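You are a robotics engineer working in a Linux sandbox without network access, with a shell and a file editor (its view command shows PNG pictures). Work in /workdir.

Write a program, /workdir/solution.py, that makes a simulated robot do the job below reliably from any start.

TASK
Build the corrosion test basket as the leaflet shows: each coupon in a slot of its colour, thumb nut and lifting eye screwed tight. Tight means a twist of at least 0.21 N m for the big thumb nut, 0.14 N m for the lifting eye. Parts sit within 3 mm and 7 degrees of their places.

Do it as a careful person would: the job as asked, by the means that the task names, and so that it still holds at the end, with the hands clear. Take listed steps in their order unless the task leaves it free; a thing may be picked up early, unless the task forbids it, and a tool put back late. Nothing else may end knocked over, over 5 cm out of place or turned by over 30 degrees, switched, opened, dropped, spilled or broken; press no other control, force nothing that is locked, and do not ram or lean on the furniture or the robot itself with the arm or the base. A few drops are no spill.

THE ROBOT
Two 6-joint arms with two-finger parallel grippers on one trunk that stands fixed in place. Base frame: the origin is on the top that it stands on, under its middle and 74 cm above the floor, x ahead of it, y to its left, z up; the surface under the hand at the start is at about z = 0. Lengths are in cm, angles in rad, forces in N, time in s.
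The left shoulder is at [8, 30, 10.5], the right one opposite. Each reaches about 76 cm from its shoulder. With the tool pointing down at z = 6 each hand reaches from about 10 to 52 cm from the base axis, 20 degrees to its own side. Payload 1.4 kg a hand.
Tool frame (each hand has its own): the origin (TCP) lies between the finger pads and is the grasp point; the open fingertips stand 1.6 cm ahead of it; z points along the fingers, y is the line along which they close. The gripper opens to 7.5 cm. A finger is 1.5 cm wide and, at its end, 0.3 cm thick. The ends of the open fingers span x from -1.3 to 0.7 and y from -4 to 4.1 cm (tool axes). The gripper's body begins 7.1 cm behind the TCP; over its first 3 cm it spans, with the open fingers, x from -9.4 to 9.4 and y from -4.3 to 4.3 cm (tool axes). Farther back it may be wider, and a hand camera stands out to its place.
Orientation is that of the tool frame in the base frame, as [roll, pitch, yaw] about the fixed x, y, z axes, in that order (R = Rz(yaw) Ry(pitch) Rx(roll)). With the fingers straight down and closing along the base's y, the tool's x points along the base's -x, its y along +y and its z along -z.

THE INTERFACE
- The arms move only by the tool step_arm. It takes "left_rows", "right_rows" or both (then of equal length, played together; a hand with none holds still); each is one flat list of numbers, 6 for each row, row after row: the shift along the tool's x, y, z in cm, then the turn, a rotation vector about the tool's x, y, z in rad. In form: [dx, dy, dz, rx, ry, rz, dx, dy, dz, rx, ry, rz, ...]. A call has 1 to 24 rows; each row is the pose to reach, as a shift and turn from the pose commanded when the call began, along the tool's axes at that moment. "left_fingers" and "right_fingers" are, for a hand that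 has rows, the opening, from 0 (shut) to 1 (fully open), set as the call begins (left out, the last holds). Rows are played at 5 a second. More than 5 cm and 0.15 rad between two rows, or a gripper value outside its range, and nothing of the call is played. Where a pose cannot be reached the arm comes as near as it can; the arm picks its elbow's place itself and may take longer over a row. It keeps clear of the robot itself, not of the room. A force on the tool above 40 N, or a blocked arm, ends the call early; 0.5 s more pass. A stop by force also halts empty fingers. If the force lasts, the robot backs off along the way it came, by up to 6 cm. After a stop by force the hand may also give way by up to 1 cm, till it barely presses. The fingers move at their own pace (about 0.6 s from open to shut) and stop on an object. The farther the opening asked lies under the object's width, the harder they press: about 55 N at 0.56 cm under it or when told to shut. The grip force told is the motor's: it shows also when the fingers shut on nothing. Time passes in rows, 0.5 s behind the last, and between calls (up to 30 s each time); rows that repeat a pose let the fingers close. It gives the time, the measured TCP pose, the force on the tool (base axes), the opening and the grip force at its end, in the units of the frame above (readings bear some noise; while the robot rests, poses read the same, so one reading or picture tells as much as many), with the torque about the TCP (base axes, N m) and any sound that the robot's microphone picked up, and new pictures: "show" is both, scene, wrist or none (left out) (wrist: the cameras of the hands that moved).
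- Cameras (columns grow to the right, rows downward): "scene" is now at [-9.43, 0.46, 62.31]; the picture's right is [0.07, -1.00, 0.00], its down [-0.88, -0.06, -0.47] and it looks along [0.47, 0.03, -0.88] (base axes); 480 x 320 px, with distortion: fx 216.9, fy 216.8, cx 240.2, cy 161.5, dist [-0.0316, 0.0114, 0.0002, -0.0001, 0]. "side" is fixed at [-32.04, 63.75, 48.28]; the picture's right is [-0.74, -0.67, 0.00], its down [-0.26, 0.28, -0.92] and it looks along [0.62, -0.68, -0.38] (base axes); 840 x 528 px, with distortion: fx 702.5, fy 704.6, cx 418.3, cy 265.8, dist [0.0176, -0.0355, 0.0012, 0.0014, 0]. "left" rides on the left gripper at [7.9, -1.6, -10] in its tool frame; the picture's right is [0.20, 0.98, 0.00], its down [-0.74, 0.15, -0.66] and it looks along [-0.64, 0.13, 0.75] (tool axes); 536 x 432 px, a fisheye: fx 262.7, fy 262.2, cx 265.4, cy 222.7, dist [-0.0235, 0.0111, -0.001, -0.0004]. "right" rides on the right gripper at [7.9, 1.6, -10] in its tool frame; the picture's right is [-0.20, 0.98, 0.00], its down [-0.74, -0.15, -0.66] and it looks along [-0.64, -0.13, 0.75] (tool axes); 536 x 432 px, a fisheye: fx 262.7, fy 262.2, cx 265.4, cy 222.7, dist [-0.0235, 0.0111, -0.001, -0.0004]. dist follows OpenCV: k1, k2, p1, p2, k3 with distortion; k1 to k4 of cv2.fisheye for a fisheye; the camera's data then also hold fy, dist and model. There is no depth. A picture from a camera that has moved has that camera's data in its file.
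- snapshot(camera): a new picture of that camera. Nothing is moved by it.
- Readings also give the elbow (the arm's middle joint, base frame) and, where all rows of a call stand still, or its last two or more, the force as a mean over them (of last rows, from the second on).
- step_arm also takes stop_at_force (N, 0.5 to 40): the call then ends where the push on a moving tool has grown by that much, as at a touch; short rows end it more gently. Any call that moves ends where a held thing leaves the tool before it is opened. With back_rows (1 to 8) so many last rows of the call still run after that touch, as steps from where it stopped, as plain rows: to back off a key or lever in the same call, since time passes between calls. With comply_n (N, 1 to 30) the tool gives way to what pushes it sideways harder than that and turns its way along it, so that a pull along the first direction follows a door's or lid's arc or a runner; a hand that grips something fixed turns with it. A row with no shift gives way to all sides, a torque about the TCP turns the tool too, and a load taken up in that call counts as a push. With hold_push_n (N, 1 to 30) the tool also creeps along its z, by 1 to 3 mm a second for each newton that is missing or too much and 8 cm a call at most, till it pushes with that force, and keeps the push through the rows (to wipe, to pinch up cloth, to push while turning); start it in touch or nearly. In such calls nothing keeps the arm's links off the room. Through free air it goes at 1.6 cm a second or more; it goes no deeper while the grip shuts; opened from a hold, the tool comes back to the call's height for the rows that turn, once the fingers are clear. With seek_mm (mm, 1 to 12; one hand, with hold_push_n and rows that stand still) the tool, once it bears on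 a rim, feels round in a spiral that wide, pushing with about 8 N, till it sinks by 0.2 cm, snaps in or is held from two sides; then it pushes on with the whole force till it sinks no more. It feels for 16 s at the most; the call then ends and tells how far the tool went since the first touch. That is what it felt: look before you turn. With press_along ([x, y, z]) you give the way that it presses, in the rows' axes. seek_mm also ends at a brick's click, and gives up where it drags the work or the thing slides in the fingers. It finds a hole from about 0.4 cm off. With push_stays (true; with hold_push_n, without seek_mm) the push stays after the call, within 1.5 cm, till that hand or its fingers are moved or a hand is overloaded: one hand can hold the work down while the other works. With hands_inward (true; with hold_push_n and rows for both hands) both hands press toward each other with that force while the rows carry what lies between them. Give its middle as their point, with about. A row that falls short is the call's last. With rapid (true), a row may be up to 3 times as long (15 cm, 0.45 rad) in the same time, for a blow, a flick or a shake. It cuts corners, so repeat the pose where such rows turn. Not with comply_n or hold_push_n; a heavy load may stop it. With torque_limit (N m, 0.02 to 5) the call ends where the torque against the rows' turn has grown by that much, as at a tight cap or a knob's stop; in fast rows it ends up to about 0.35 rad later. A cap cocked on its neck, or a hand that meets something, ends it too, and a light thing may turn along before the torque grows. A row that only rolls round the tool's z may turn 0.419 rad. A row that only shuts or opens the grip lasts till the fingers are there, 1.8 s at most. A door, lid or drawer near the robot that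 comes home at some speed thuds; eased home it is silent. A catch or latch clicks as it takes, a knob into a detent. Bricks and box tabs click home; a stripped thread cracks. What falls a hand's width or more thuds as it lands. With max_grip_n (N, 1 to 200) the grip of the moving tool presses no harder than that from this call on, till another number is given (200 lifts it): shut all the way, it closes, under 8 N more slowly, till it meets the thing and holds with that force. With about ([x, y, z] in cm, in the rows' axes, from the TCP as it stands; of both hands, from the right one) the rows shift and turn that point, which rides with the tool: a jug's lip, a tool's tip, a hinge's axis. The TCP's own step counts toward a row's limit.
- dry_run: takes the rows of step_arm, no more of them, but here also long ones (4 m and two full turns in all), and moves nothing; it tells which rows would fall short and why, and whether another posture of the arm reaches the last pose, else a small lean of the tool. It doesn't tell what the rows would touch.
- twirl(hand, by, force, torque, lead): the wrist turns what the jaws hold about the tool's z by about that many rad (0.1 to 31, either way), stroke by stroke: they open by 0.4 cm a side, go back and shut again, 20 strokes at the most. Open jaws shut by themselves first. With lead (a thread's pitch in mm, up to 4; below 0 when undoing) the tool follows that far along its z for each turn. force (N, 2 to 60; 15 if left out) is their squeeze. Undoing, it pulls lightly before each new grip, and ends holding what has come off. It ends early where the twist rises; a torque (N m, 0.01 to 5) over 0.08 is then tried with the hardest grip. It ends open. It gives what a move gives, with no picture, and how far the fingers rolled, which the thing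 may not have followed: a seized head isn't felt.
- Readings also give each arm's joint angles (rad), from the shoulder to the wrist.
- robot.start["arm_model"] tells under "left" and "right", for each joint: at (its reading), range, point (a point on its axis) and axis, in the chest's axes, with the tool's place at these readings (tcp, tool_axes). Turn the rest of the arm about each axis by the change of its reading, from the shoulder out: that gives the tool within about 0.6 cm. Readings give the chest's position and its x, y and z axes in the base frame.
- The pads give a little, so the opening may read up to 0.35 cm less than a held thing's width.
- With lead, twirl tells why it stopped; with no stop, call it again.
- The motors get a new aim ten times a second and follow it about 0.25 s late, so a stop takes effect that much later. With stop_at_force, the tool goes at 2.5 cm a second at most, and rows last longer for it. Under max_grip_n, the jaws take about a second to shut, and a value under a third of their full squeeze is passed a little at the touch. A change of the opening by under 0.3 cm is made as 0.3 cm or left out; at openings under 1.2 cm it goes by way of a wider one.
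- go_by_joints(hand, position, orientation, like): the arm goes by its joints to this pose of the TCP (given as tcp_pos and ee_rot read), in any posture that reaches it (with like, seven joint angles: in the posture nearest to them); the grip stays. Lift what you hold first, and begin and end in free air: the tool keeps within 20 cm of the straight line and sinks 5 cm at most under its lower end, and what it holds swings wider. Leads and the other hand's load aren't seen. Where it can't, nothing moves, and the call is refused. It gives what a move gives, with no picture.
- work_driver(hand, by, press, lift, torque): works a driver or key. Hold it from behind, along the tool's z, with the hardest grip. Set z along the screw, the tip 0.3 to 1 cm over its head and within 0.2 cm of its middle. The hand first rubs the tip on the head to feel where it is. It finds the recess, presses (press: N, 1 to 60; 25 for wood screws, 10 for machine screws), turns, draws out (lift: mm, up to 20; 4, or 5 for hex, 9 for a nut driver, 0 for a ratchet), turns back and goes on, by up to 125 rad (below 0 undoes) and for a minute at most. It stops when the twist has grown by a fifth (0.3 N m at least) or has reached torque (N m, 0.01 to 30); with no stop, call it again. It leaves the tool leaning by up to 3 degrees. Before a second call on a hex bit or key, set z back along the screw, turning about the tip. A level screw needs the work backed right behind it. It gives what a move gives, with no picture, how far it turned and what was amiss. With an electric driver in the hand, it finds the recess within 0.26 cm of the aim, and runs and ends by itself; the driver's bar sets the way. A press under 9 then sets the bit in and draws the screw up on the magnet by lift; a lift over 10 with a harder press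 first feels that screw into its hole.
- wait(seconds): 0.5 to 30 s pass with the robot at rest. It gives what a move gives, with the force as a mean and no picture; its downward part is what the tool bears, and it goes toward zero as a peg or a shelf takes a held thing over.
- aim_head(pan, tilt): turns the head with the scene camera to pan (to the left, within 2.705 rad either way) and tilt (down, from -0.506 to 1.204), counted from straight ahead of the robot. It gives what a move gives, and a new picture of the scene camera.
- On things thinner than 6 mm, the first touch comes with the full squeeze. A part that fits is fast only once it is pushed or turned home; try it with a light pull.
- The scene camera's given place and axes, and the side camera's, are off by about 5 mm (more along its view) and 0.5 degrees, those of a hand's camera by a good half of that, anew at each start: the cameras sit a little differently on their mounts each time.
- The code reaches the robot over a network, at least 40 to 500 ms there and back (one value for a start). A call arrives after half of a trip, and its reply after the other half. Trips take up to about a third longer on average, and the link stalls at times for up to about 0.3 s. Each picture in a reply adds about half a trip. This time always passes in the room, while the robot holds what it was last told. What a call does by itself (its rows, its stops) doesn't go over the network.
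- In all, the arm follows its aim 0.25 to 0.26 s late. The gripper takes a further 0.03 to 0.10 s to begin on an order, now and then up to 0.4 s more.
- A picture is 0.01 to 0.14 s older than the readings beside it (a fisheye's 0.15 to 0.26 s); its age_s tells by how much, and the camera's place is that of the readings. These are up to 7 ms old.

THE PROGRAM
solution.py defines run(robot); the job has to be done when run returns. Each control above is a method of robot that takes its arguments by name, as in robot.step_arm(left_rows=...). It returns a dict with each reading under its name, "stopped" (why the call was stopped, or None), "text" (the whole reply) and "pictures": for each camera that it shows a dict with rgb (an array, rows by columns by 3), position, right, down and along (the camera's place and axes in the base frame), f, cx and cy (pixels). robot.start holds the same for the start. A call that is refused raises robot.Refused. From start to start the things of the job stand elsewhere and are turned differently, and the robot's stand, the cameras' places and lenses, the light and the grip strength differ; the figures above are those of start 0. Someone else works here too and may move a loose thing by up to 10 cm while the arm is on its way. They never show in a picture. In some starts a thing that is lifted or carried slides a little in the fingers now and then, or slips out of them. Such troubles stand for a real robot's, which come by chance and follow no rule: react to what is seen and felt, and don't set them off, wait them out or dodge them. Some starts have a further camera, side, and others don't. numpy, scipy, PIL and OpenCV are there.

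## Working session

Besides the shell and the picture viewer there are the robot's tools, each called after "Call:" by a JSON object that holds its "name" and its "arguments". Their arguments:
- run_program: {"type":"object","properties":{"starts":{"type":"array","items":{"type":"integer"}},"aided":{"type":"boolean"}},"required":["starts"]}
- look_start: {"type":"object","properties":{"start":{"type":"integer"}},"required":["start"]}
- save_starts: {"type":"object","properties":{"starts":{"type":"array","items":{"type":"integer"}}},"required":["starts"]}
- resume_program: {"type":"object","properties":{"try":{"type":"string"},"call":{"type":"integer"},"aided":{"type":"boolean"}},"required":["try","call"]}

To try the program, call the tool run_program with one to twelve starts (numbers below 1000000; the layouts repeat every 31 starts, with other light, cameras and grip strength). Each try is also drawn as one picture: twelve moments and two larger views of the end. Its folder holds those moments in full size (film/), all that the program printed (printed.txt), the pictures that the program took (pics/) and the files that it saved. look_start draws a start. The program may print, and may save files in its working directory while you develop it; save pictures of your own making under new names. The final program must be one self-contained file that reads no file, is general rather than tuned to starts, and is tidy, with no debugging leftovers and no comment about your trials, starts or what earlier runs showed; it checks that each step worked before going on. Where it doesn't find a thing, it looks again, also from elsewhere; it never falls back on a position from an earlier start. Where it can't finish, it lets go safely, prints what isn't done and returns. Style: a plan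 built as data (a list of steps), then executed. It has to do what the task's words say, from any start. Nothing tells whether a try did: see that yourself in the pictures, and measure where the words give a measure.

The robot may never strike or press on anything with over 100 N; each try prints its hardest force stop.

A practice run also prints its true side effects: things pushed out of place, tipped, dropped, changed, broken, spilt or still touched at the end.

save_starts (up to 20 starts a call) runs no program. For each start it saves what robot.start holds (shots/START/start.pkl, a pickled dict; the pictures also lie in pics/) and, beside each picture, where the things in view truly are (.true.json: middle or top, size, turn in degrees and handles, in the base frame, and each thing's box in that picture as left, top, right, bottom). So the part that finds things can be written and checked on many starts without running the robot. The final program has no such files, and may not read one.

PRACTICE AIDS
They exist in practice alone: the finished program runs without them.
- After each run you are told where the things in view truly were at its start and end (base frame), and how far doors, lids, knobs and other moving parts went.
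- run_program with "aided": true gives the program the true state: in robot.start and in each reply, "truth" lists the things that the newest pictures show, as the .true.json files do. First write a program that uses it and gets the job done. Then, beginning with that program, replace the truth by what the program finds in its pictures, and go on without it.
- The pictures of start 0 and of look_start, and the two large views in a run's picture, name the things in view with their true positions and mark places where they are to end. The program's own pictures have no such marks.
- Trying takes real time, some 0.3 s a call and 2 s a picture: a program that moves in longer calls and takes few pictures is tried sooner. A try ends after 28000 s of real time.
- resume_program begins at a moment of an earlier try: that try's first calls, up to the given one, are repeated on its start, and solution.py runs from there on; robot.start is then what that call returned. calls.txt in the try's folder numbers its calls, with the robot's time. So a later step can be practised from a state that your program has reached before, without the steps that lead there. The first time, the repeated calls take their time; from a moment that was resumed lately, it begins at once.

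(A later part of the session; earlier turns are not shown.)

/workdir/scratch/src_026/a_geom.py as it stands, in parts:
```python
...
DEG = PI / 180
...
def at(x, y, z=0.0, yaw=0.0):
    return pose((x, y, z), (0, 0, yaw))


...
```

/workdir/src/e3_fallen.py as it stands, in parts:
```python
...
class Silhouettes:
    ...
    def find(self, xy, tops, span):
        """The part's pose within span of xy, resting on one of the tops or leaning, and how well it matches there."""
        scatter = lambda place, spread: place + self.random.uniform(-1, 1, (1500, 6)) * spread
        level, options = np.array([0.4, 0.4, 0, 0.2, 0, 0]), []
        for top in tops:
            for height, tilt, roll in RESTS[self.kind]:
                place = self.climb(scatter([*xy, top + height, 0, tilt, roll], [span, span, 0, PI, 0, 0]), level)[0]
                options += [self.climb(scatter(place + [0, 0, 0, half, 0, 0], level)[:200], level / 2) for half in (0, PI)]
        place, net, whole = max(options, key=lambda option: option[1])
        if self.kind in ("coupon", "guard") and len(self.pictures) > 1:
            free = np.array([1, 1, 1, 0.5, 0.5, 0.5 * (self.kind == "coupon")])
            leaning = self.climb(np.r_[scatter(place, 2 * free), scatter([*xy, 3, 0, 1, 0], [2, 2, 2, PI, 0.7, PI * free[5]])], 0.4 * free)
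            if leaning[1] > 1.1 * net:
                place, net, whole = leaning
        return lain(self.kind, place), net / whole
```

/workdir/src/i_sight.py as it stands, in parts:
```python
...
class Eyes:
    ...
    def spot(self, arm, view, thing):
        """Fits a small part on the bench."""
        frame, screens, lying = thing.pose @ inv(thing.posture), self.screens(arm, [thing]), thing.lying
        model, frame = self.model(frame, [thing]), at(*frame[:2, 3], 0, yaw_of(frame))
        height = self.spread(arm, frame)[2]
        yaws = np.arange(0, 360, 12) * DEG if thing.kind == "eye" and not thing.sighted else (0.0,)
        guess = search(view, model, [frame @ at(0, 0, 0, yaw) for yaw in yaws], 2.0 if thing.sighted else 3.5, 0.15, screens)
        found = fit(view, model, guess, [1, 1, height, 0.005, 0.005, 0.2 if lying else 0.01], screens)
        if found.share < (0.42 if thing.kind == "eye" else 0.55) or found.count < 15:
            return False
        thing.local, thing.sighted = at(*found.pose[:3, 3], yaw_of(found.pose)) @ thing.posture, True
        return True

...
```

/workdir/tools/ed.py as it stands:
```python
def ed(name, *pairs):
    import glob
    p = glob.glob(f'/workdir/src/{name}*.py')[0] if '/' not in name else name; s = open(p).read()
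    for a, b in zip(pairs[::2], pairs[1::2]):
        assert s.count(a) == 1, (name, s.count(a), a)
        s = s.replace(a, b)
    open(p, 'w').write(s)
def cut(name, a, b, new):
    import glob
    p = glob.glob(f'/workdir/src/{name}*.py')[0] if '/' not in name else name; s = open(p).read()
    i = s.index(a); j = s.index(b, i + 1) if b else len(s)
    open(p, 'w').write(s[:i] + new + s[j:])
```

```bash
cd /workdir && for f in dev/harness.py dev/trace.py dev/r1.py dev/res.py dev/slip.py dev/r3.py dev/off.py dev/d1.py dev/p1.py; do echo "#### $f"; cat $f; done
```

```text
#### dev/harness.py


# ======== development harness (not part of the final program) ========
import os, pickle, time, traceback, sys
from PIL import Image
np.set_printoptions(precision=2, suppress=True, linewidth=170)
class Dev:
    calls = 0; t = 0; truth = {}; n = 0; logf = None; reply = None
def log(*a):
    if Dev.logf is None: Dev.logf = open('log.txt', 'w')
    print(f'[{Dev.calls:4d} {Dev.t:6.1f}]', *a, file=Dev.logf, flush=True)
def tw(T): return twist(T) * [1, 1, 1, 57.3, 57.3, 57.3]
class Wrapped:
    def __init__(s, robot): s.r = robot; s.start = robot.start; s.Refused = robot.Refused; s.note(robot.start)
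    def note(s, r):
        Dev.t = r.get('time_s', Dev.t); Dev.reply = r
        for t in r.get('truth') or []: Dev.truth.setdefault(t['name'], []); 
        if r.get('truth'):
            for n in {t['name'] for t in r['truth']}: Dev.truth[n] = [t for t in r['truth'] if t['name'] == n]
    def __getattr__(s, name):
        def call(**kw):
            r = getattr(s.r, name)(**kw); Dev.calls += 1; s.note(r)
            extra = [l for l in r['text'].split('\n') if not any(l.startswith(p) for p in ('time_s', 'left_', 'right_', 'chest', 'head', 'left joints', 'right joints', 'pictures', 'truth'))]
            if r.get('stopped') or (extra and name != 'snapshot'): log('  !', name, r.get('stopped'), '|', ' / '.join(extra)[:500])
            return r
        return call
_fit = fit
def fit(view, model, guess, spread, screens=(), *a, **k):
    f = _fit(view, model, guess, spread, screens, *a, **k)
    who = sys._getframe(1); label = who.f_code.co_name + '_' + str(who.f_locals.get('name') or getattr(who.f_locals.get('thing'), 'name', '')).replace(' ', '')
    Dev.n += 1
    log(f'  fit{Dev.n} {label} share {f.share:.2f} n {f.count} moved', tw(inv(guess) @ f.pose))
    try:
        e = placed(inv(view.pose) @ f.pose, visible_edges(view, model, f.pose, screens))
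        uv, _, off, h = find_edges(view, e, 1.5)
        lo = np.maximum(uv.min(0) - 20, 0).astype(int); hi = np.minimum(uv.max(0) + 20, view.rgb.shape[1::-1]).astype(int)
        sc = min(8, 520 / max(hi - lo))
        im = cv2.resize(view.rgb[lo[1]:hi[1], lo[0]:hi[0]].astype(np.uint8), None, fx=sc, fy=sc, interpolation=cv2.INTER_CUBIC)
        for p, ok in zip(uv, (h > 5) & (abs(off) < .6)):
            q = (p - lo + .5) * sc - .5
            cv2.circle(im, (int(q[0] * 16), int(q[1] * 16)), 18, (0, 255, 0) if ok else (255, 0, 255), -1, cv2.LINE_AA, 4)
        cv2.putText(im, f'{Dev.n} {label}', (3, 14), 0, .5, (255, 255, 0), 1)
        os.makedirs('fits', exist_ok=True); Image.fromarray(im).save(f'fits/{Dev.n:03d}.jpg', quality=88)
    except Exception as ex: log('  no overlay', ex)
    return f
class _P(pickle.Pickler):
    def persistent_id(s, o): return 'robot' if isinstance(o, Wrapped) else None
def dump(obj, path):
    class P(pickle.Pickler):
        def reducer_override(s, o):
            if isinstance(o, type) or type(o).__name__ == 'function':
                if globals().get(o.__name__) is o and o.__module__ == __name__: return (getattr, (_NS, o.__name__))
            return NotImplemented
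        def persistent_id(s, o): return 'robot' if isinstance(o, Wrapped) else 'ns' if o is _NS else None
    with open(path, 'wb') as f: P(f).dump((obj, Dev.calls))
def save_state(obj, tag=''):
    os.makedirs('states', exist_ok=True); dump(obj, f'states/{Dev.calls}.pkl'); log('STATE', Dev.calls, tag)
class _NSC:
    def __getattr__(s, n): return globals()[n]
_NS = _NSC()
def load_state(path, robot):
    class U(pickle.Unpickler):
        def persistent_load(s, pid): return robot if pid == 'robot' else _NS
    obj, Dev.calls = U(open(path, 'rb')).load()
    return obj
TRUE_NAMES = {'foot': 'basket foot', 'carrier': 'slotted carrier', 'keeper': 'keeper disc', 'sleeve': 'spacer sleeve', 'nut': 'big thumb nut', 'eye': 'lifting eye', 'washer': 'thick washer'}
def true_pose(name):
    if name == 'rack':
        w = Dev.truth['thick washer'][0]; yaw = (w['yaw'] + 90) * DEG
        return at(*w['centre'][:2], 0, yaw) @ at(10.5, 3.2)
    t = Dev.truth[TRUE_NAMES[name]][0]
    return at(*t['centre'][:2], t['foot_top_z'][0], t['yaw'] * DEG)
def truth_line(*names):
    return '; '.join(f"{n} {t['centre']} yaw {t['yaw']} tilt {t['tilt']}" for n in names for t in Dev.truth.get(TRUE_NAMES.get(n, n), []))
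#### dev/trace.py

# ---- tracing
def _desc(x):
    if isinstance(x, Thing): return x.name
    if isinstance(x, Arm): return x.side
    if isinstance(x, Step): return f'<{x.action} {x.part}>'
    if isinstance(x, Grip): return f'grip({x.merit:.1f} {x.arm.side if x.arm else None} w{x.handle.width if x.arm else 0} lean {np.arcsin(-x.hold[2, 0]) / DEG if x.arm else 0:.0f}/{180 - tilt_of(x.hold) / DEG if x.arm else 0:.0f} to {x.bearer.name if x.bearer else None})'
    if isinstance(x, np.ndarray): return str(x[:3, 3]) if x.shape == (4, 4) else str(x) if x.size < 8 else '..'
    if isinstance(x, (list, tuple)): return '[' + ','.join(_desc(y) for y in x[:4]) + ']'
    if isinstance(x, float): return f'{x:.2f}'
    if isinstance(x, (View, Survey)): return ''
    return str(x)
Dev.depth = 0
def _trace(cls, name, after=None, enter=True):
    f = getattr(cls, name)
    def g(self, *a, **k):
        if enter: log('.' * Dev.depth + name, *[_desc(x) for x in a])
        Dev.depth += 1
        try: r = f(self, *a, **k)
        finally: Dev.depth -= 1
        if after: log('.' * Dev.depth + '=' + name, _desc(r), after(self, *a))
        return r
    setattr(cls, name, g)
def nearest_truth(thing):
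    names = [TRUE_NAMES[thing.kind]] if thing.kind in TRUE_NAMES else ['guard rod'] if thing.kind == 'guard' else [c + ' coupon' for c in ('copper', 'brass', 'steel')] if thing.kind == 'coupon' else []
    l = [t for n in names for t in Dev.truth.get(n, [])]
    return min(l, key=lambda t: norm(np.array(t['centre']) - thing.middle)) if l else None
def where(thing):
    T = thing.pose; s = f'{thing.name} est {T[:3, 3]} yaw {yaw_of(T) / DEG:.1f} tilt {tilt_of(T) / DEG:.1f}'
    if isinstance(thing.bearer, Arm): s += f' inhand {thing.local[:3, 3]}'
    elif thing.bearer: s += f' local {tw(thing.local)}'
    t = nearest_truth(thing)
    if t: s += f" TRUE {t['centre']} z0 {t['foot_top_z'][0]} yaw {t['yaw']} tilt {t['tilt']}"
    return s
def armline(arm):
    T = arm.pose
    return f'tcp {T[:3, 3]} lean {180 - tilt_of(T) / DEG:.0f} gap {arm.gap} F {arm.force} lag {np.round((arm.aim - arm.read) * 1000).astype(int)}'
for _n in ('survey', 'look_at', 'locate', 'review', 'fetch', 'take_aim', 'insert', 'put_down', 'hunt', 'fit', 'stand', 'screw', 'recover'): _trace(Builder, _n)
_trace(Builder, 'pick', lambda s, t, g: armline(g.arm))
_trace(Builder, 'inspect', lambda s, t, xy: where(t))
_trace(Silhouettes, 'find', lambda s, *a: '', False)
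_trace(Builder, 'let_go')
_trace(Builder, 'push_to', lambda s, arm, t, seat, h, p: f'to {h:.2f} rel {tw(inv(seat) @ t.pose)} F {arm.force}', False)
_trace(Eyes, 'see', lambda s, arm, v, t: arm.side + ' ' + where(t), False)
_trace(Arm, 'settle', lambda s, T, p=AXIS, *a: f'miss {s.miss(T, p)} rot {tw(inv(T) @ s.pose)[3:]} droop {np.round(s.droop * 1000).astype(int)}', False)
_trace(Arm, 'fingers', lambda s, *a: armline(s), False)
_trace(Bench, 'route', lambda s, arm, goal, *a: f'{arm.side} to {goal[:3, 3]} lean {180 - tilt_of(goal) / DEG:.0f}', False)
_trace(Builder, 'sweep', lambda s, arm, *a: armline(arm) + f' M {arm.torque[2]} tw {arm.twisting():.2f}', False)
_trace(Planner, 'station', lambda s, *a: '', False)
_ti = Trouble.__init__
def _tinit(s, *a): _ti(s, *a); log('TROUBLE', *a)
Trouble.__init__ = _tinit
View.__getstate__ = lambda s: {**s.__dict__, 'rgb': cv2.imencode('.png', s.rgb.astype(np.uint8))[1]}
View.__setstate__ = lambda s, d: s.__dict__.update({**d, 'rgb': cv2.imdecode(d['rgb'], 1).astype(np.float32)})
_see = Eyes.see
def _see_saved(self, arm, view, thing):
    if sys._getframe(1).f_code.co_name != 'see' and not os.environ.get('OFFLINE'):
        os.makedirs('sees', exist_ok=True); c, self.bench.clutter = self.bench.clutter, None
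        dump((self, arm, view, thing, Dev.truth), f'sees/{Dev.n + 1}.pkl'); self.bench.clutter = c
    return _see(self, arm, view, thing)
Eyes.see = _see_saved
#### dev/r1.py
def evaluate(robot):
    robot.snapshot(camera='scene')
    if not Dev.truth: return 'no truth'
    F = true_pose('foot'); out = []
    def rel(t): return apply(inv(F), [*t['centre'][:2], t['foot_top_z'][0]])
    for n, z in (('carrier', 1.5), ('sleeve', 5.1), ('keeper', 9.1), ('washer', 11.5), ('nut', 12.0), ('eye', 13.6)):
        t = Dev.truth[TRUE_NAMES[n]][0]; d = rel(t) - [0, 0, z]
        if norm(d) > .2 or t['tilt'] > 3: out.append(f"{n} off {d} tilt {t['tilt']}")
    for n in ('copper coupon', 'brass coupon', 'steel coupon', 'guard rod'):
        for t in Dev.truth[n]:
            p = rel(t); a = np.arctan2(p[1], p[0]) / DEG % 360
            if abs(norm(p[:2]) - (4.6 if n[0] == 'g' else 3.6)) > .3 or abs(p[2] - 1.9) > .15 or t['tilt'] > 5: out.append(f"{n} at {p} tilt {t['tilt']}")
            log(n, p, round(a), t['tilt'])
    return '; '.join(out) or 'ALL IN PLACE'
def go_on(robot, b, first):
    try:
        for step in PLAN[first:]:
            save_state(b, f'{PLAN.index(step)} {step.action} {step.part}')
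            b.perform(step)
        b.perform(CLEAR_HANDS); save_state(b, 'end')
        e = evaluate(robot); log('EVAL', e); print(e)
    except Exception as e: log(traceback.format_exc()); print('FAIL', step.action, step.part, repr(e))
    print('t', Dev.t, 'calls', Dev.calls)
def run(robot):
    robot = Wrapped(robot); go_on(robot, Builder(robot, PLAN), 0)
#### dev/res.py
def resume(robot, path):
    robot = Wrapped(robot); b = load_state(path, robot)
    for t in b.things.values(): t.edges, t.shape = KINDS[t.kind]
    b.plan = PLAN
    return robot, b
#### dev/slip.py
# ---- simulated slips: Dev.slips maps a part's name to the number of commands after the grip at which it is let go
Dev.slips = {}; Dev.fuse = None
_play = Arm.play
def _play_slip(self, commands, opening=None, **options):
    if Dev.fuse is not None and Dev.fuse[0] is self and opening is None:
        commands = np.array(commands)
        if len(commands) > Dev.fuse[1]:
            k, Dev.fuse = Dev.fuse[1], None
            if k: _play(self, commands[:k], **options)
            try: _play(self, np.r_[commands[k:k + 2]], self.gap + 0.45)
            except Trouble: pass
            _play(self, [self.aim] * 3, 0)
            self.aim_known = True
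            log('SIMULATED SLIP at', self.pose[:3, 3])
            raise Trouble('simulated slip')
        Dev.fuse[1] -= len(commands)
    return _play(self, commands, opening, **options)
Arm.play = _play_slip
_fits = Handle.fits
def _fits_slip(self, gap):
    f = sys._getframe(1)
    if f.f_code.co_name == 'pick' and f.f_locals['thing'].name in Dev.slips and _fits(self, gap):
        Dev.fuse = [f.f_locals['arm'], Dev.slips.pop(f.f_locals['thing'].name)]
    return _fits(self, gap)
Handle.fits = _fits_slip
#### dev/r3.py
def run(robot):
    robot = Wrapped(robot); b = Builder(robot, PLAN); rng = np.random.default_rng(int(abs(robot.start['left_tcp_pos'][0]) * 1000 + robot.start['right_tcp_pos'][2] * 100))
    for step in PLAN[:2]: b.perform(step)
    names = [f'coupon {rng.integers(1, 7)}', f'guard rod {rng.integers(1, 4)}', str(rng.choice(['sleeve', 'nut', 'washer', 'eye'])), f'coupon {rng.integers(1, 7)}']
    for i, name in enumerate(dict.fromkeys(names)):
        try:
            thing = b.things[name]; goal = at(22, 3, 2.0)
            grips = []
            for arm in b.arms:
                h = HANDLES[thing.kind]; m = b.planner.at_rest(arm, thing, thing.grounded)
                grips.append(Grip(m.max(), arm, h, h.holds.reshape(-1, 4, 4)[m.argmax()], goal))
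            grip = max(grips, key=lambda g: g.merit); Dev.slips[name] = k = int(rng.integers(5, 16))
            try:
                for _ in range(3):
                    if not thing.held: b.pick(thing, grip, None)
                b.bench.go(grip.arm, tool((20, 0, 16), 1.0 if grip.arm.side == 'right' else -1.0, .4))
                log('no slip', name); return
            except Trouble as e:
                if 'simulated' not in str(e): raise
            arm = grip.arm; arm.load = 0; last = thing.pose; thing.local, thing.bearer = at(0, 0, -50), None
            first = arm.look()
            b.bench.withdraw(arm, arm.pose, 3); b.bench.park(arm)
            scene = View(robot.snapshot(camera='scene')['pictures']['scene']); truth = dict(Dev.truth)
            kinds = [TRUE_NAMES[thing.kind]] if thing.kind in TRUE_NAMES else ['guard rod'] if thing.kind == 'guard' else [c + ' coupon' for c in ('copper', 'brass', 'steel')]
            others = [o for o in b.things.values() if o.kind == thing.kind and o is not thing]
            t = max((t for n in kinds for t in truth.get(n, [])), key=lambda t: min([norm(o.middle - t['centre']) for o in others] + [9]) + (t['tilt'] > 8))
            print(name, 'k', k, 'from', last[:3, 3], 'to', t['centre'], t['yaw'], t['tilt'], t['foot_top_z'], 'in rack', apply(inv(b.things['rack'].pose), t['centre']))
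            thing.local = at(*t['centre'], (t['yaw']) * DEG) @ pose(rotvec=(t['tilt'] * DEG, 0, 0)) @ at(0, 0, -thing.shape[-1][-1] / 2)
            views = [first]
            for a, T in b.planner.viewpoints(thing, [arm])[:3]:
                b.bench.go(a, T @ at(0, 0, -3), Arm.OPEN); views.append(b.eyes.look(a, thing))
            c, b.bench.clutter = b.bench.clutter, None
            dump((b, thing, arm, last, scene, views, t), f'drop{i}.pkl'); b.bench.clutter = c
        except Trouble as e: print(name, 'trouble', e)
#### dev/off.py
# offline replay of saved sightings: exec this, then see_case(run, n)
import sys,glob,os
os.environ['OFFLINE']='1'
exec(''.join(open(f).read() for f in sorted(glob.glob('/workdir/src/*.py'))+['/workdir/dev/harness.py','/workdir/dev/trace.py']))
os.makedirs('/workdir/runs/000_off',exist_ok=True); os.chdir('/workdir/runs/000_off'); Dev.logf=sys.stdout
def rundir(r): return sorted(glob.glob(f'/workdir/runs/*{r}'))[-1]
def case(r,n):
    eyes,arm,view,thing,Dev.truth=load_state(f'{rundir(r)}/sees/{n}.pkl',None)
    for t in eyes.bench.things.values(): t.edges,t.shape=KINDS[t.kind]
    for a in eyes.bench.arms.values(): a.__dict__.setdefault('shunned',[])
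    return eyes,arm,view,thing
def state(r,n):
    b=load_state(f'{rundir(r)}/states/{n}.pkl',None)
    for t in b.things.values(): t.edges,t.shape=KINDS[t.kind]
    return b
if __name__=='__main__' and len(sys.argv)>2 and sys.argv[0].endswith('off.py'):
    for n in sys.argv[2:]:
        eyes,arm,view,thing=case(sys.argv[1],n); eyes.see(arm,view,thing)
#### dev/d1.py
exec(open('/workdir/dev/d0.py').read())
import json
def cover_hand(survey, T, gap=7.5):
    for way in (1, -1):
        survey.cover(apply(T, [(x, way * y, z) for y in (gap/2-.3, gap/2+2.4) for x, z in ((1, 2), (-1, 2), (1, -7), (-10, -7))]))
    survey.colours[int(0.6 * len(survey.colours)):] = Survey.NAMES.index("known")
COL=np.array([(90,120,170),(50,70,110),(255,255,255),(150,150,150),(0,0,0),(0,0,255),(150,0,150),(255,130,0),(0,120,0)],np.uint8)
ims=[]
for name,b,thing,arm,last,scene,views,t in drops():
    if abs(t['tilt'])<20 and thing.kind!='washer' or t['centre'][2]<0: continue
    d=f'/workdir/runs/027_start{name.split(".")[0]}/pics'; f=sorted(glob.glob(d+'/*_scene.json'))[1]; j=json.load(open(f))
    ref=View.__new__(View); ref.__dict__.update(scene.__dict__); ref.rgb=np.array(Image.open(f[:-4]+'png').convert('RGB'),np.float32)
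    blocks=BASES+[r for o in b.things.values() if o is not thing and COLOURS[o.kind]&COLOURS[thing.kind] for r in o.blocks()]
    S=Survey(scene); S.explain(blocks,.5); S.ignore_wide(last[:3,3],4.8)
    ps=patches(S,thing.kind,last[:3,3],Survey(ref)); dist=[round(norm(p-t['centre'][:2]),1) for p in ps[:5]]
    print(name,thing.kind,'patch dist',dist,end=' ')
    def show(S,half):
        v=View.__new__(View); v.__dict__.update(S.view.__dict__); v.rgb=COL[S.colours]; return crop(v,t['centre'],half,200)
    row=[show(S,30)]
    if len(views)>2:
        Ss=[]
        for v in views[1:3]:
            s=Survey(v); s.explain(blocks,.2); cover_hand(s,v.pose@inv(arm.mount)); s.ignore_wide(np.array(t['centre']),4.8); Ss.append(s)
        t0=time.time(); T,m=Silhouettes(thing.kind,Ss).find(np.array(t['centre'][:2])+[1.5,-1],(0,1.8),3.5); thing.local=T
        print(f'mid {thing.middle} axis {T[:3,2]} x {T[:3,0]} m {m:.2f} true {t["centre"]} {t["yaw"]} t {time.time()-t0:.1f}',end='')
        b.bench.add(thing.name,T); Dev.logf=open('/dev/null','w')
        for v in views[1:]:
            arm.read=arm.reading_for(inverse(arm.side,v.pose@inv(arm.mount))); arm.gap=7.5; fs=[]; ff=fit
            def fit(*a,**k): f=ff(*a,**k); fs.append(f); return f
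            b.bench.add(thing.name,T); ok=b.eyes.spot(arm,v,thing); fit=ff; print(f' | {ok} {fs[-1].share:.2f} {thing.middle}',end='')
        for s in Ss:
            c=COL[s.colours].copy(); e=placed(T,thing.edges(apply(inv(T),s.view.pose[:3,3])))
            for u,v in s.view.project(e[:,:3]).astype(int): c[v,u]=(255,0,0)
            v=View.__new__(View); v.__dict__.update(s.view.__dict__); v.rgb=c; row.append(crop(v,t['centre'],60,200))
    print(); cv2.putText(row[0],name,(2,12),0,.45,(255,255,0),1); ims+=row+[row[0]*0]*(3-len(row))
grid(ims,9)
#### dev/p1.py
exec(open('/workdir/dev/lib.py').read())
class R: pass
def world(s):
    r=R(); r.start=pickle.load(open(f'/workdir/shots/{s}/start.pkl','rb')); b=Bench(r); T=truth(s)
    for k in LOOKS:
        P=tpose(T,k)
        b.add(k,at_rest(k,P)[0])
    S=Survey(View(r.start['pictures']['scene'])); S.explain(b.obstacles()[len(BASES)+2:],2.5)
    taken=S.mask(0.,'white')&(MAP[...,0]>42)&(np.abs(MAP[...,1])<24)
    taken=cv2.morphologyEx(taken.astype(np.uint8),cv2.MORPH_OPEN,disc(1.3)); b.clutter=CELL*cv2.distanceTransform(1-taken,cv2.DIST_L2,5)
    return b
def desc(g,T):
    if not g.merit: return '-'
    G=T@g.hold; q=inverse(g.arm.side,G); lean=np.arcsin(-G[2,0])/DEG
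    return f'{g.arm.side[0]}{g.merit:.1f}({lean:.0f})'
if __name__=='__main__':
  for s in map(int,sys.argv[1:]):
    b=world(s); P=Planner(b); steps=PLAN[3:]; t0=time.time(); foot=b.things['foot']
    g,c=P.station(steps); pre=''
    while c>20 and len(pre)<60 and (cl:=P.clearing(steps)): cl[0].local=cl[1].goal; pre+=f'clear {cl[0].name} to {cl[1].goal[:2,3]} '; g,c=P.station(steps)
    out=pre+f'{s} t{time.time()-t0:.0f} cost {c:.1f} {foot.pose[:2,3]} '
    if g: foot.local=g.goal; out+=f'-> {g.goal[:2,3]} {desc(g,g.goal)} '
    for st in steps:
        t=b.things[st.part]; goal=b.things[st.on].pose@st.seat
        if st.action=='screw': g=P.stroke(t,goal); out+=' scr:'+desc(g,goal); t.local=st.seat; continue
        G=lambda: Goal(goal,b.things[st.on],st.depth+.8); g=P.choose(t,G()); out+=' '+t.kind[:2]+':'
        for _ in range(3):
            if g.merit and g.bearer is not b.things[st.on]:
                out+='via'+desc(g,t.pose)
                if g.bearer: t.local,t.bearer=inv(g.bearer.pose)@g.goal,g.bearer
                else: b.add(t.name,g.goal)
                g=P.choose(t,G())
        out+=desc(g,g.goal); t.local,t.bearer=st.seat,b.things[st.on]
    print(out,flush=True)
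```

```bash
cd /workdir && cat dev/d0.py && time python3 dev/d1.py 2>&1 | cut -c1-330
```

```text
exec(open('/workdir/dev/off.py').read().split("if __name__")[0])
def drops(pattern='027_*'):
    for f in sorted(glob.glob(f'/workdir/runs/{pattern}/drop*.pkl')):
        d = load_state(f, None)
        for t in d[0].things.values(): t.edges,t.shape=KINDS[t.kind]
        d[0].bench.clutter=np.full(MAP.shape[:2],99.)
        yield (f.split('start')[1].replace('/drop','.')[:-4],)+d
def crop(view,p,half,size=240):
    u,v=view.project(np.array(p,float)); M=np.array([[size/2/half,0,size/2-u*size/2/half],[0,size/2/half,size/2-v*size/2/half]])
    return cv2.warpAffine(view.rgb.astype(np.uint8),M,(size,size),flags=cv2.INTER_CUBIC)
def grid(ims,cols,path='/workdir/scratch/a.png'):
    ims=list(ims)+[np.zeros_like(ims[0])]*(-len(ims)%cols)
    Image.fromarray(np.vstack([np.hstack(ims[i:i+cols]) for i in range(0,len(ims),cols)])).save(path)
0.0 coupon patch dist [1.6] [  46    0.0] =find [[18.3  -0.04  0.15],0.97] 
mid [19.72 -3.24  0.15] axis [ 0.41 -0.91  0.  ] x [0.91 0.41 0.  ] m 0.97 true [20.4, -3.7, 0.2] -157.0 t 2.0 | True 0.70 [19.88 -2.97  0.05] | True 1.00 [19.58 -2.86 -0.2 ] | True 0.75 [20.02 -3.06  0.3 ]
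0.1 guard patch dist [0.5] mid [ 49.8 -14.7   0.5] axis [0.58 0.82 0.  ] x [-0.82  0.58  0.  ] m 0.70 true [50.0, -16.2, 0.5] 143.0 t 1.1 | False 0.35 [ 49.8 -14.7   0.5] | True 0.59 [ 49.68 -14.98   0.45] | False 0.51 [ 49.8 -14.7   0.5]
0.2 washer patch dist [19.4] mid [ 24.02 -18.73   2.05] axis [0. 0. 1.] x [-0.9  -0.43  0.  ] m 0.77 true [23.2, -19.5, 3.1] -89.0 t 0.9 | True 0.67 [ 23.58 -18.61   2.14] | True 0.64 [ 23.95 -18.81   2.14] | True 0.78 [ 23.26 -18.34   2.19]
0.3 coupon patch dist [1.5] mid [32.17 -3.97  1.23] axis [ 0.13 -0.99 -0.01] x [0.21 0.02 0.98] m 0.87 true [32.9, -4.9, 1.0] -87.0 t 2.0 | False 0.41 [32.17 -3.97  1.23] | True 0.70 [32.12 -3.94  1.1 ] | False 0.45 [32.17 -3.97  1.23]
1.0 coupon patch dist [1.4] mid [28.53  2.89  0.15] axis [-0.96  0.28  0.  ] x [-0.28 -0.96  0.  ] m 0.93 true [27.1, 3.1, 0.2] -105.0 t 2.0 | True 0.74 [28.51  2.98  0.21] | True 1.00 [28.9   2.93 -0.11] | True 0.75 [27.94  3.5  -0.12]
1.1 guard patch dist [0.4, 2.5] 
1.3 coupon patch dist [1.5] mid [29.48  7.33  0.15] axis [-0.63  0.78  0.  ] x [-0.78 -0.63  0.  ] m 0.97 true [28.5, 7.2, 0.2] 39.0 t 2.0 | True 0.75 [29.52  7.41  0.32] | True 0.75 [29.7   7.5   0.06] | True 0.86 [29.27  7.7  -0.16]
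2.1 guard patch dist [1.5] 
2.2 washer patch dist [1.3] 
3.0 coupon patch dist [0.5] mid [ 17.87 -10.95   0.15] axis [-0.2  -0.98  0.  ] x [ 0.98 -0.2   0.  ] m 0.68 true [18.5, -10.8, 0.2] 168.0 t 2.0 | True 0.84 [ 17.81 -10.89   0.24] | True 0.67 [ 17.78 -11.03   0.25] | True 0.98 [ 17.72 -10.91   0.26]
4.1 guard patch dist [4.4] 
4.2 eye patch dist [] mid [42.53 -7.68  0.89] axis [ 0.06  0.97 -0.22] x [-1.    0.06  0.  ] m 0.48 true [43.1, -6.7, 0.9] 171.0 t 0.9 | True 0.60 [42.38 -7.57  0.87] | True 0.73 [42.45 -7.69  0.9 ] | True 0.49 [42.51 -7.66  0.86]
5.0 coupon patch dist [0.4] mid [24.48  0.58  0.15] axis [-1.   -0.06  0.  ] x [ 0.06 -1.    0.  ] m 0.71 true [24.7, 0.2, 0.2] -87.0 t 1.9 | True 1.00 [24.22  0.53  0.23] | True 1.00 [24.42  0.48  0.16] | True 1.00 [24.48  0.57  0.13]
5.2 eye patch dist [0.6] mid [ 22.58 -13.76   0.89] axis [-0.7   0.68 -0.22] x [-0.7  -0.71  0.  ] m 0.64 true [22.5, -14.0, 0.9] 49.0 t 0.9 | True 0.81 [ 22.48 -13.8    0.89] | True 0.70 [ 22.41 -13.81   0.85] | True 0.75 [ 22.52 -13.96   1.01]
5.3 coupon patch dist [19.7, 19.7] 
6.0 coupon patch dist [0.2] 
6.1 guard patch dist [1.6] 
6.2 eye patch dist [1.1] mid [ 36.62 -20.07   0.89] axis [ 0.94  0.27 -0.22] x [-0.28  0.96  0.  ] m 0.49 true [38.1, -19.8, 0.9] -64.0 t 0.9 | True 0.62 [ 36.69 -19.99   0.92] | True 0.49 [ 36.69 -19.92   0.83] | True 0.51 [ 36.53 -20.15   1.19]
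8.0 coupon patch dist [0.9] 
8.2 sleeve patch dist [1.7] mid [19.    0.75  0.9 ] axis [-0.6  0.8  0. ] x [-0.8 -0.6  0. ] m 0.91 true [18.4, 0.6, 0.9] -146.0 t 1.8 | True 0.73 [19.22  0.59  0.94] | True 0.65 [19.01  0.84  1.06] | True 0.61 [19.14  0.73  0.88]
real	0m33.377s
user	0m31.981s
sys	0m1.240s
```

```bash
cd /workdir && ls runs/000_off/fits | tail -50 | head -5; ls -t runs/000_off/fits | head -40 | tr '\n' ' '; cat tools/fits.py; cat tools/mont.py
```

```text
001.jpg
002.jpg
003.jpg
004.jpg
005.jpg
036.jpg 035.jpg 034.jpg 033.jpg 032.jpg 031.jpg 030.jpg 029.jpg 028.jpg 027.jpg 026.jpg 025.jpg 024.jpg 023.jpg 022.jpg 021.jpg 020.jpg 019.jpg 018.jpg 017.jpg 016.jpg 015.jpg 014.jpg 013.jpg 012.jpg 011.jpg 010.jpg 009.jpg 008.jpg 007.jpg 006.jpg 005.jpg 004.jpg 003.jpg 002.jpg 001.jpg import sys,glob
from PIL import Image
run=sorted(glob.glob(f'/workdir/runs/*{sys.argv[1]}*'))[-1]; ids=[]
for a in sys.argv[2:]:
    ids+=list(range(int(a.split('-')[0]),int(a.split('-')[-1])+1))
import os
ims=[Image.open(f'{run}/fits/{i:03d}.jpg') for i in ids if os.path.exists(f'{run}/fits/{i:03d}.jpg')]
S=400 if len(ims)>6 else 520; cols=4 if len(ims)>6 else 3
for i in ims: i.thumbnail((S,S))
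rows=[ims[k:k+cols] for k in range(0,len(ims),cols)]
W=Image.new('RGB',(max(sum(i.width for i in r) for r in rows),sum(max(i.height for i in r) for r in rows))); y=0
for r in rows:
    x=0
    for i in r: W.paste(i,(x,y)); x+=i.width
    y+=max(i.height for i in r)
W.save('/workdir/scratch/a.png')
import sys
from PIL import Image
# usage: mont.py out cols scale x0,y0,x1,y1|- files...
out,cols,sc,box=sys.argv[1],int(sys.argv[2]),float(sys.argv[3]),sys.argv[4]
ims=[Image.open(f).convert('RGB') for f in sys.argv[5:]]
if box!='-': ims=[i.crop(tuple(map(int,box.split(',')))) for i in ims]
ims=[i.resize((int(i.width*sc),int(i.height*sc)),Image.BICUBIC) for i in ims]
w=max(i.width for i in ims);h=max(i.height for i in ims)
W=Image.new('RGB',(w*cols,h*((len(ims)+cols-1)//cols)))
for k,i in enumerate(ims): W.paste(i,(w*(k%cols),h*(k//cols)))
W.save(out)
```

```bash
cd /workdir && python3 tools/fits.py 000_off 1-6 10-12 34-36
```

```text
(no output)
```

View /workdir/scratch/a.png

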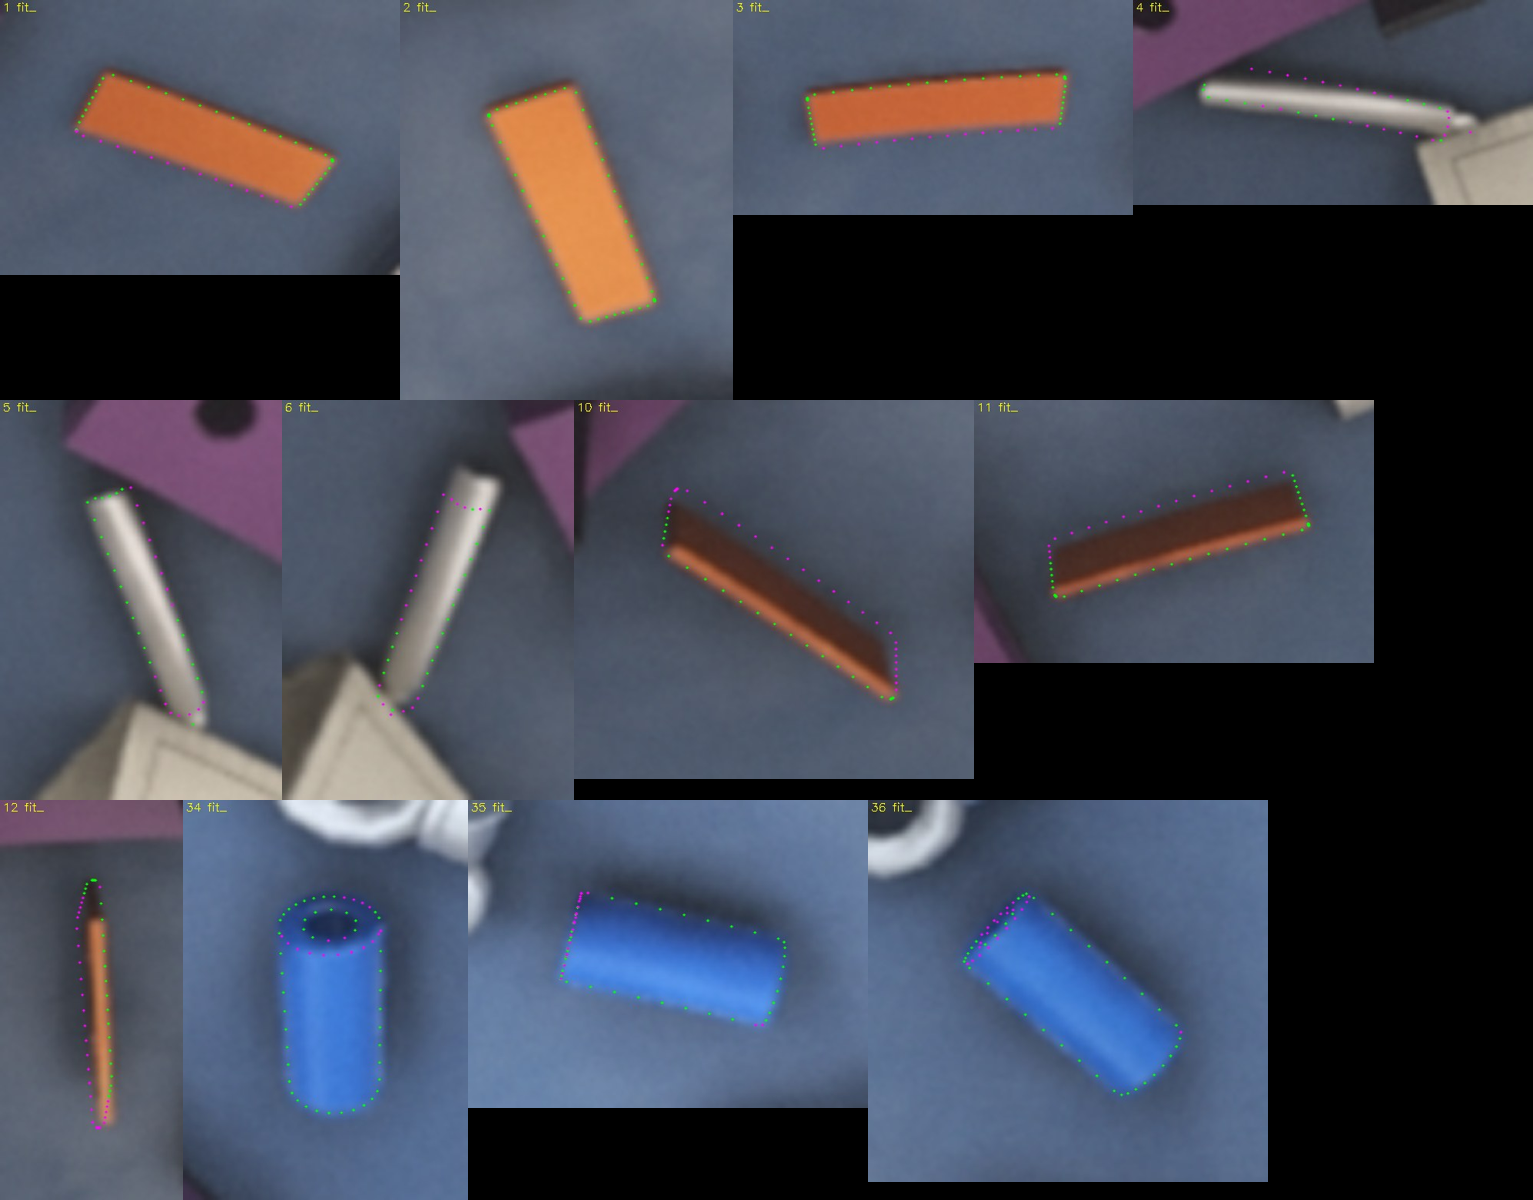

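```bash
cd /workdir && PYTHONPATH=tools python3 - <<'E'
from ed import *
ed('i_', '''        yaws = np.arange(0, 360, 12) * DEG if thing.kind == "eye" and not thing.sighted else (0.0,)
''','''        yaws = np.arange(0, 360, 12) if thing.kind == "eye" and not thing.sighted else (0, -3, 3, -6, 6) if lying else (0,)
''','''[frame @ at(0, 0, 0, yaw) for yaw in yaws], 2.0 if''','''[frame @ at(0, 0, 0, yaw * DEG) for yaw in yaws], 2.0 if''',
'''(0.42 if thing.kind == "eye" else 0.55)''','''(0.42 if lying else 0.55)''')
ed('e3','leaning[1] > 1.1 * net','leaning[1] > 1.2 * net')
E
time python3 dev/d1.py 2>&1 | grep -E "mid" | grep -vE "eye|washer" | cut -c1-300; python3 tools/fits.py 000_off 4-6 10-12
```

```text
mid [19.72 -3.24  0.15] axis [ 0.41 -0.91  0.  ] x [0.91 0.41 0.  ] m 0.97 true [20.4, -3.7, 0.2] -157.0 t 1.9 | True 0.70 [19.88 -2.97  0.05] | True 1.00 [19.58 -2.86 -0.2 ] | True 0.75 [20.02 -3.06  0.3 ]
0.1 guard patch dist [0.5] mid [ 49.8 -14.7   0.5] axis [0.58 0.82 0.  ] x [-0.82  0.58  0.  ] m 0.70 true [50.0, -16.2, 0.5] 143.0 t 1.0 | False 0.35 [ 49.8 -14.7   0.5] | True 0.59 [ 49.68 -14.98   0.45] | True 0.51 [ 50.15 -14.21   0.42]
0.3 coupon patch dist [1.5] mid [32.32 -3.96  1.  ] axis [ 0.12 -0.99  0.  ] x [0. 0. 1.] m 0.98 true [32.9, -4.9, 1.0] -87.0 t 1.9 | True 0.95 [32.26 -3.96  1.03] | True 1.00 [32.3  -3.93  1.07] | True 0.93 [32.32 -3.89  0.9 ]
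1.0 coupon patch dist [1.4] mid [28.53  2.89  0.15] axis [-0.96  0.28  0.  ] x [-0.28 -0.96  0.  ] m 0.93 true [27.1, 3.1, 0.2] -105.0 t 1.9 | True 0.74 [28.51  2.98  0.21] | True 1.00 [28.9   2.93 -0.11] | True 0.75 [27.94  3.5  -0.12]
1.3 coupon patch dist [1.5] mid [29.48  7.33  0.15] axis [-0.63  0.78  0.  ] x [-0.78 -0.63  0.  ] m 0.97 true [28.5, 7.2, 0.2] 39.0 t 1.8 | True 0.75 [29.52  7.41  0.32] | True 0.75 [29.7   7.5   0.06] | True 0.86 [29.27  7.7  -0.16]
3.0 coupon patch dist [0.5] mid [ 17.87 -10.95   0.15] axis [-0.2  -0.98  0.  ] x [ 0.98 -0.2   0.  ] m 0.68 true [18.5, -10.8, 0.2] 168.0 t 1.8 | True 0.84 [ 17.81 -10.88   0.24] | True 0.67 [ 17.78 -11.03   0.25] | True 0.98 [ 17.72 -10.91   0.26]
5.0 coupon patch dist [0.4] mid [24.48  0.58  0.15] axis [-1.   -0.06  0.  ] x [ 0.06 -1.    0.  ] m 0.71 true [24.7, 0.2, 0.2] -87.0 t 1.8 | True 1.00 [24.22  0.53  0.23] | True 1.00 [24.42  0.48  0.16] | True 1.00 [24.48  0.57  0.13]
8.2 sleeve patch dist [1.7] mid [19.    0.75  0.9 ] axis [-0.6  0.8  0. ] x [-0.8 -0.6  0. ] m 0.91 true [18.4, 0.6, 0.9] -146.0 t 1.6 | True 0.73 [19.22  0.59  0.94] | True 0.66 [19.    0.84  1.06] | True 0.61 [19.14  0.73  0.88]
real	0m32.403s
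user	0m31.911s
sys	0m0.996s
```

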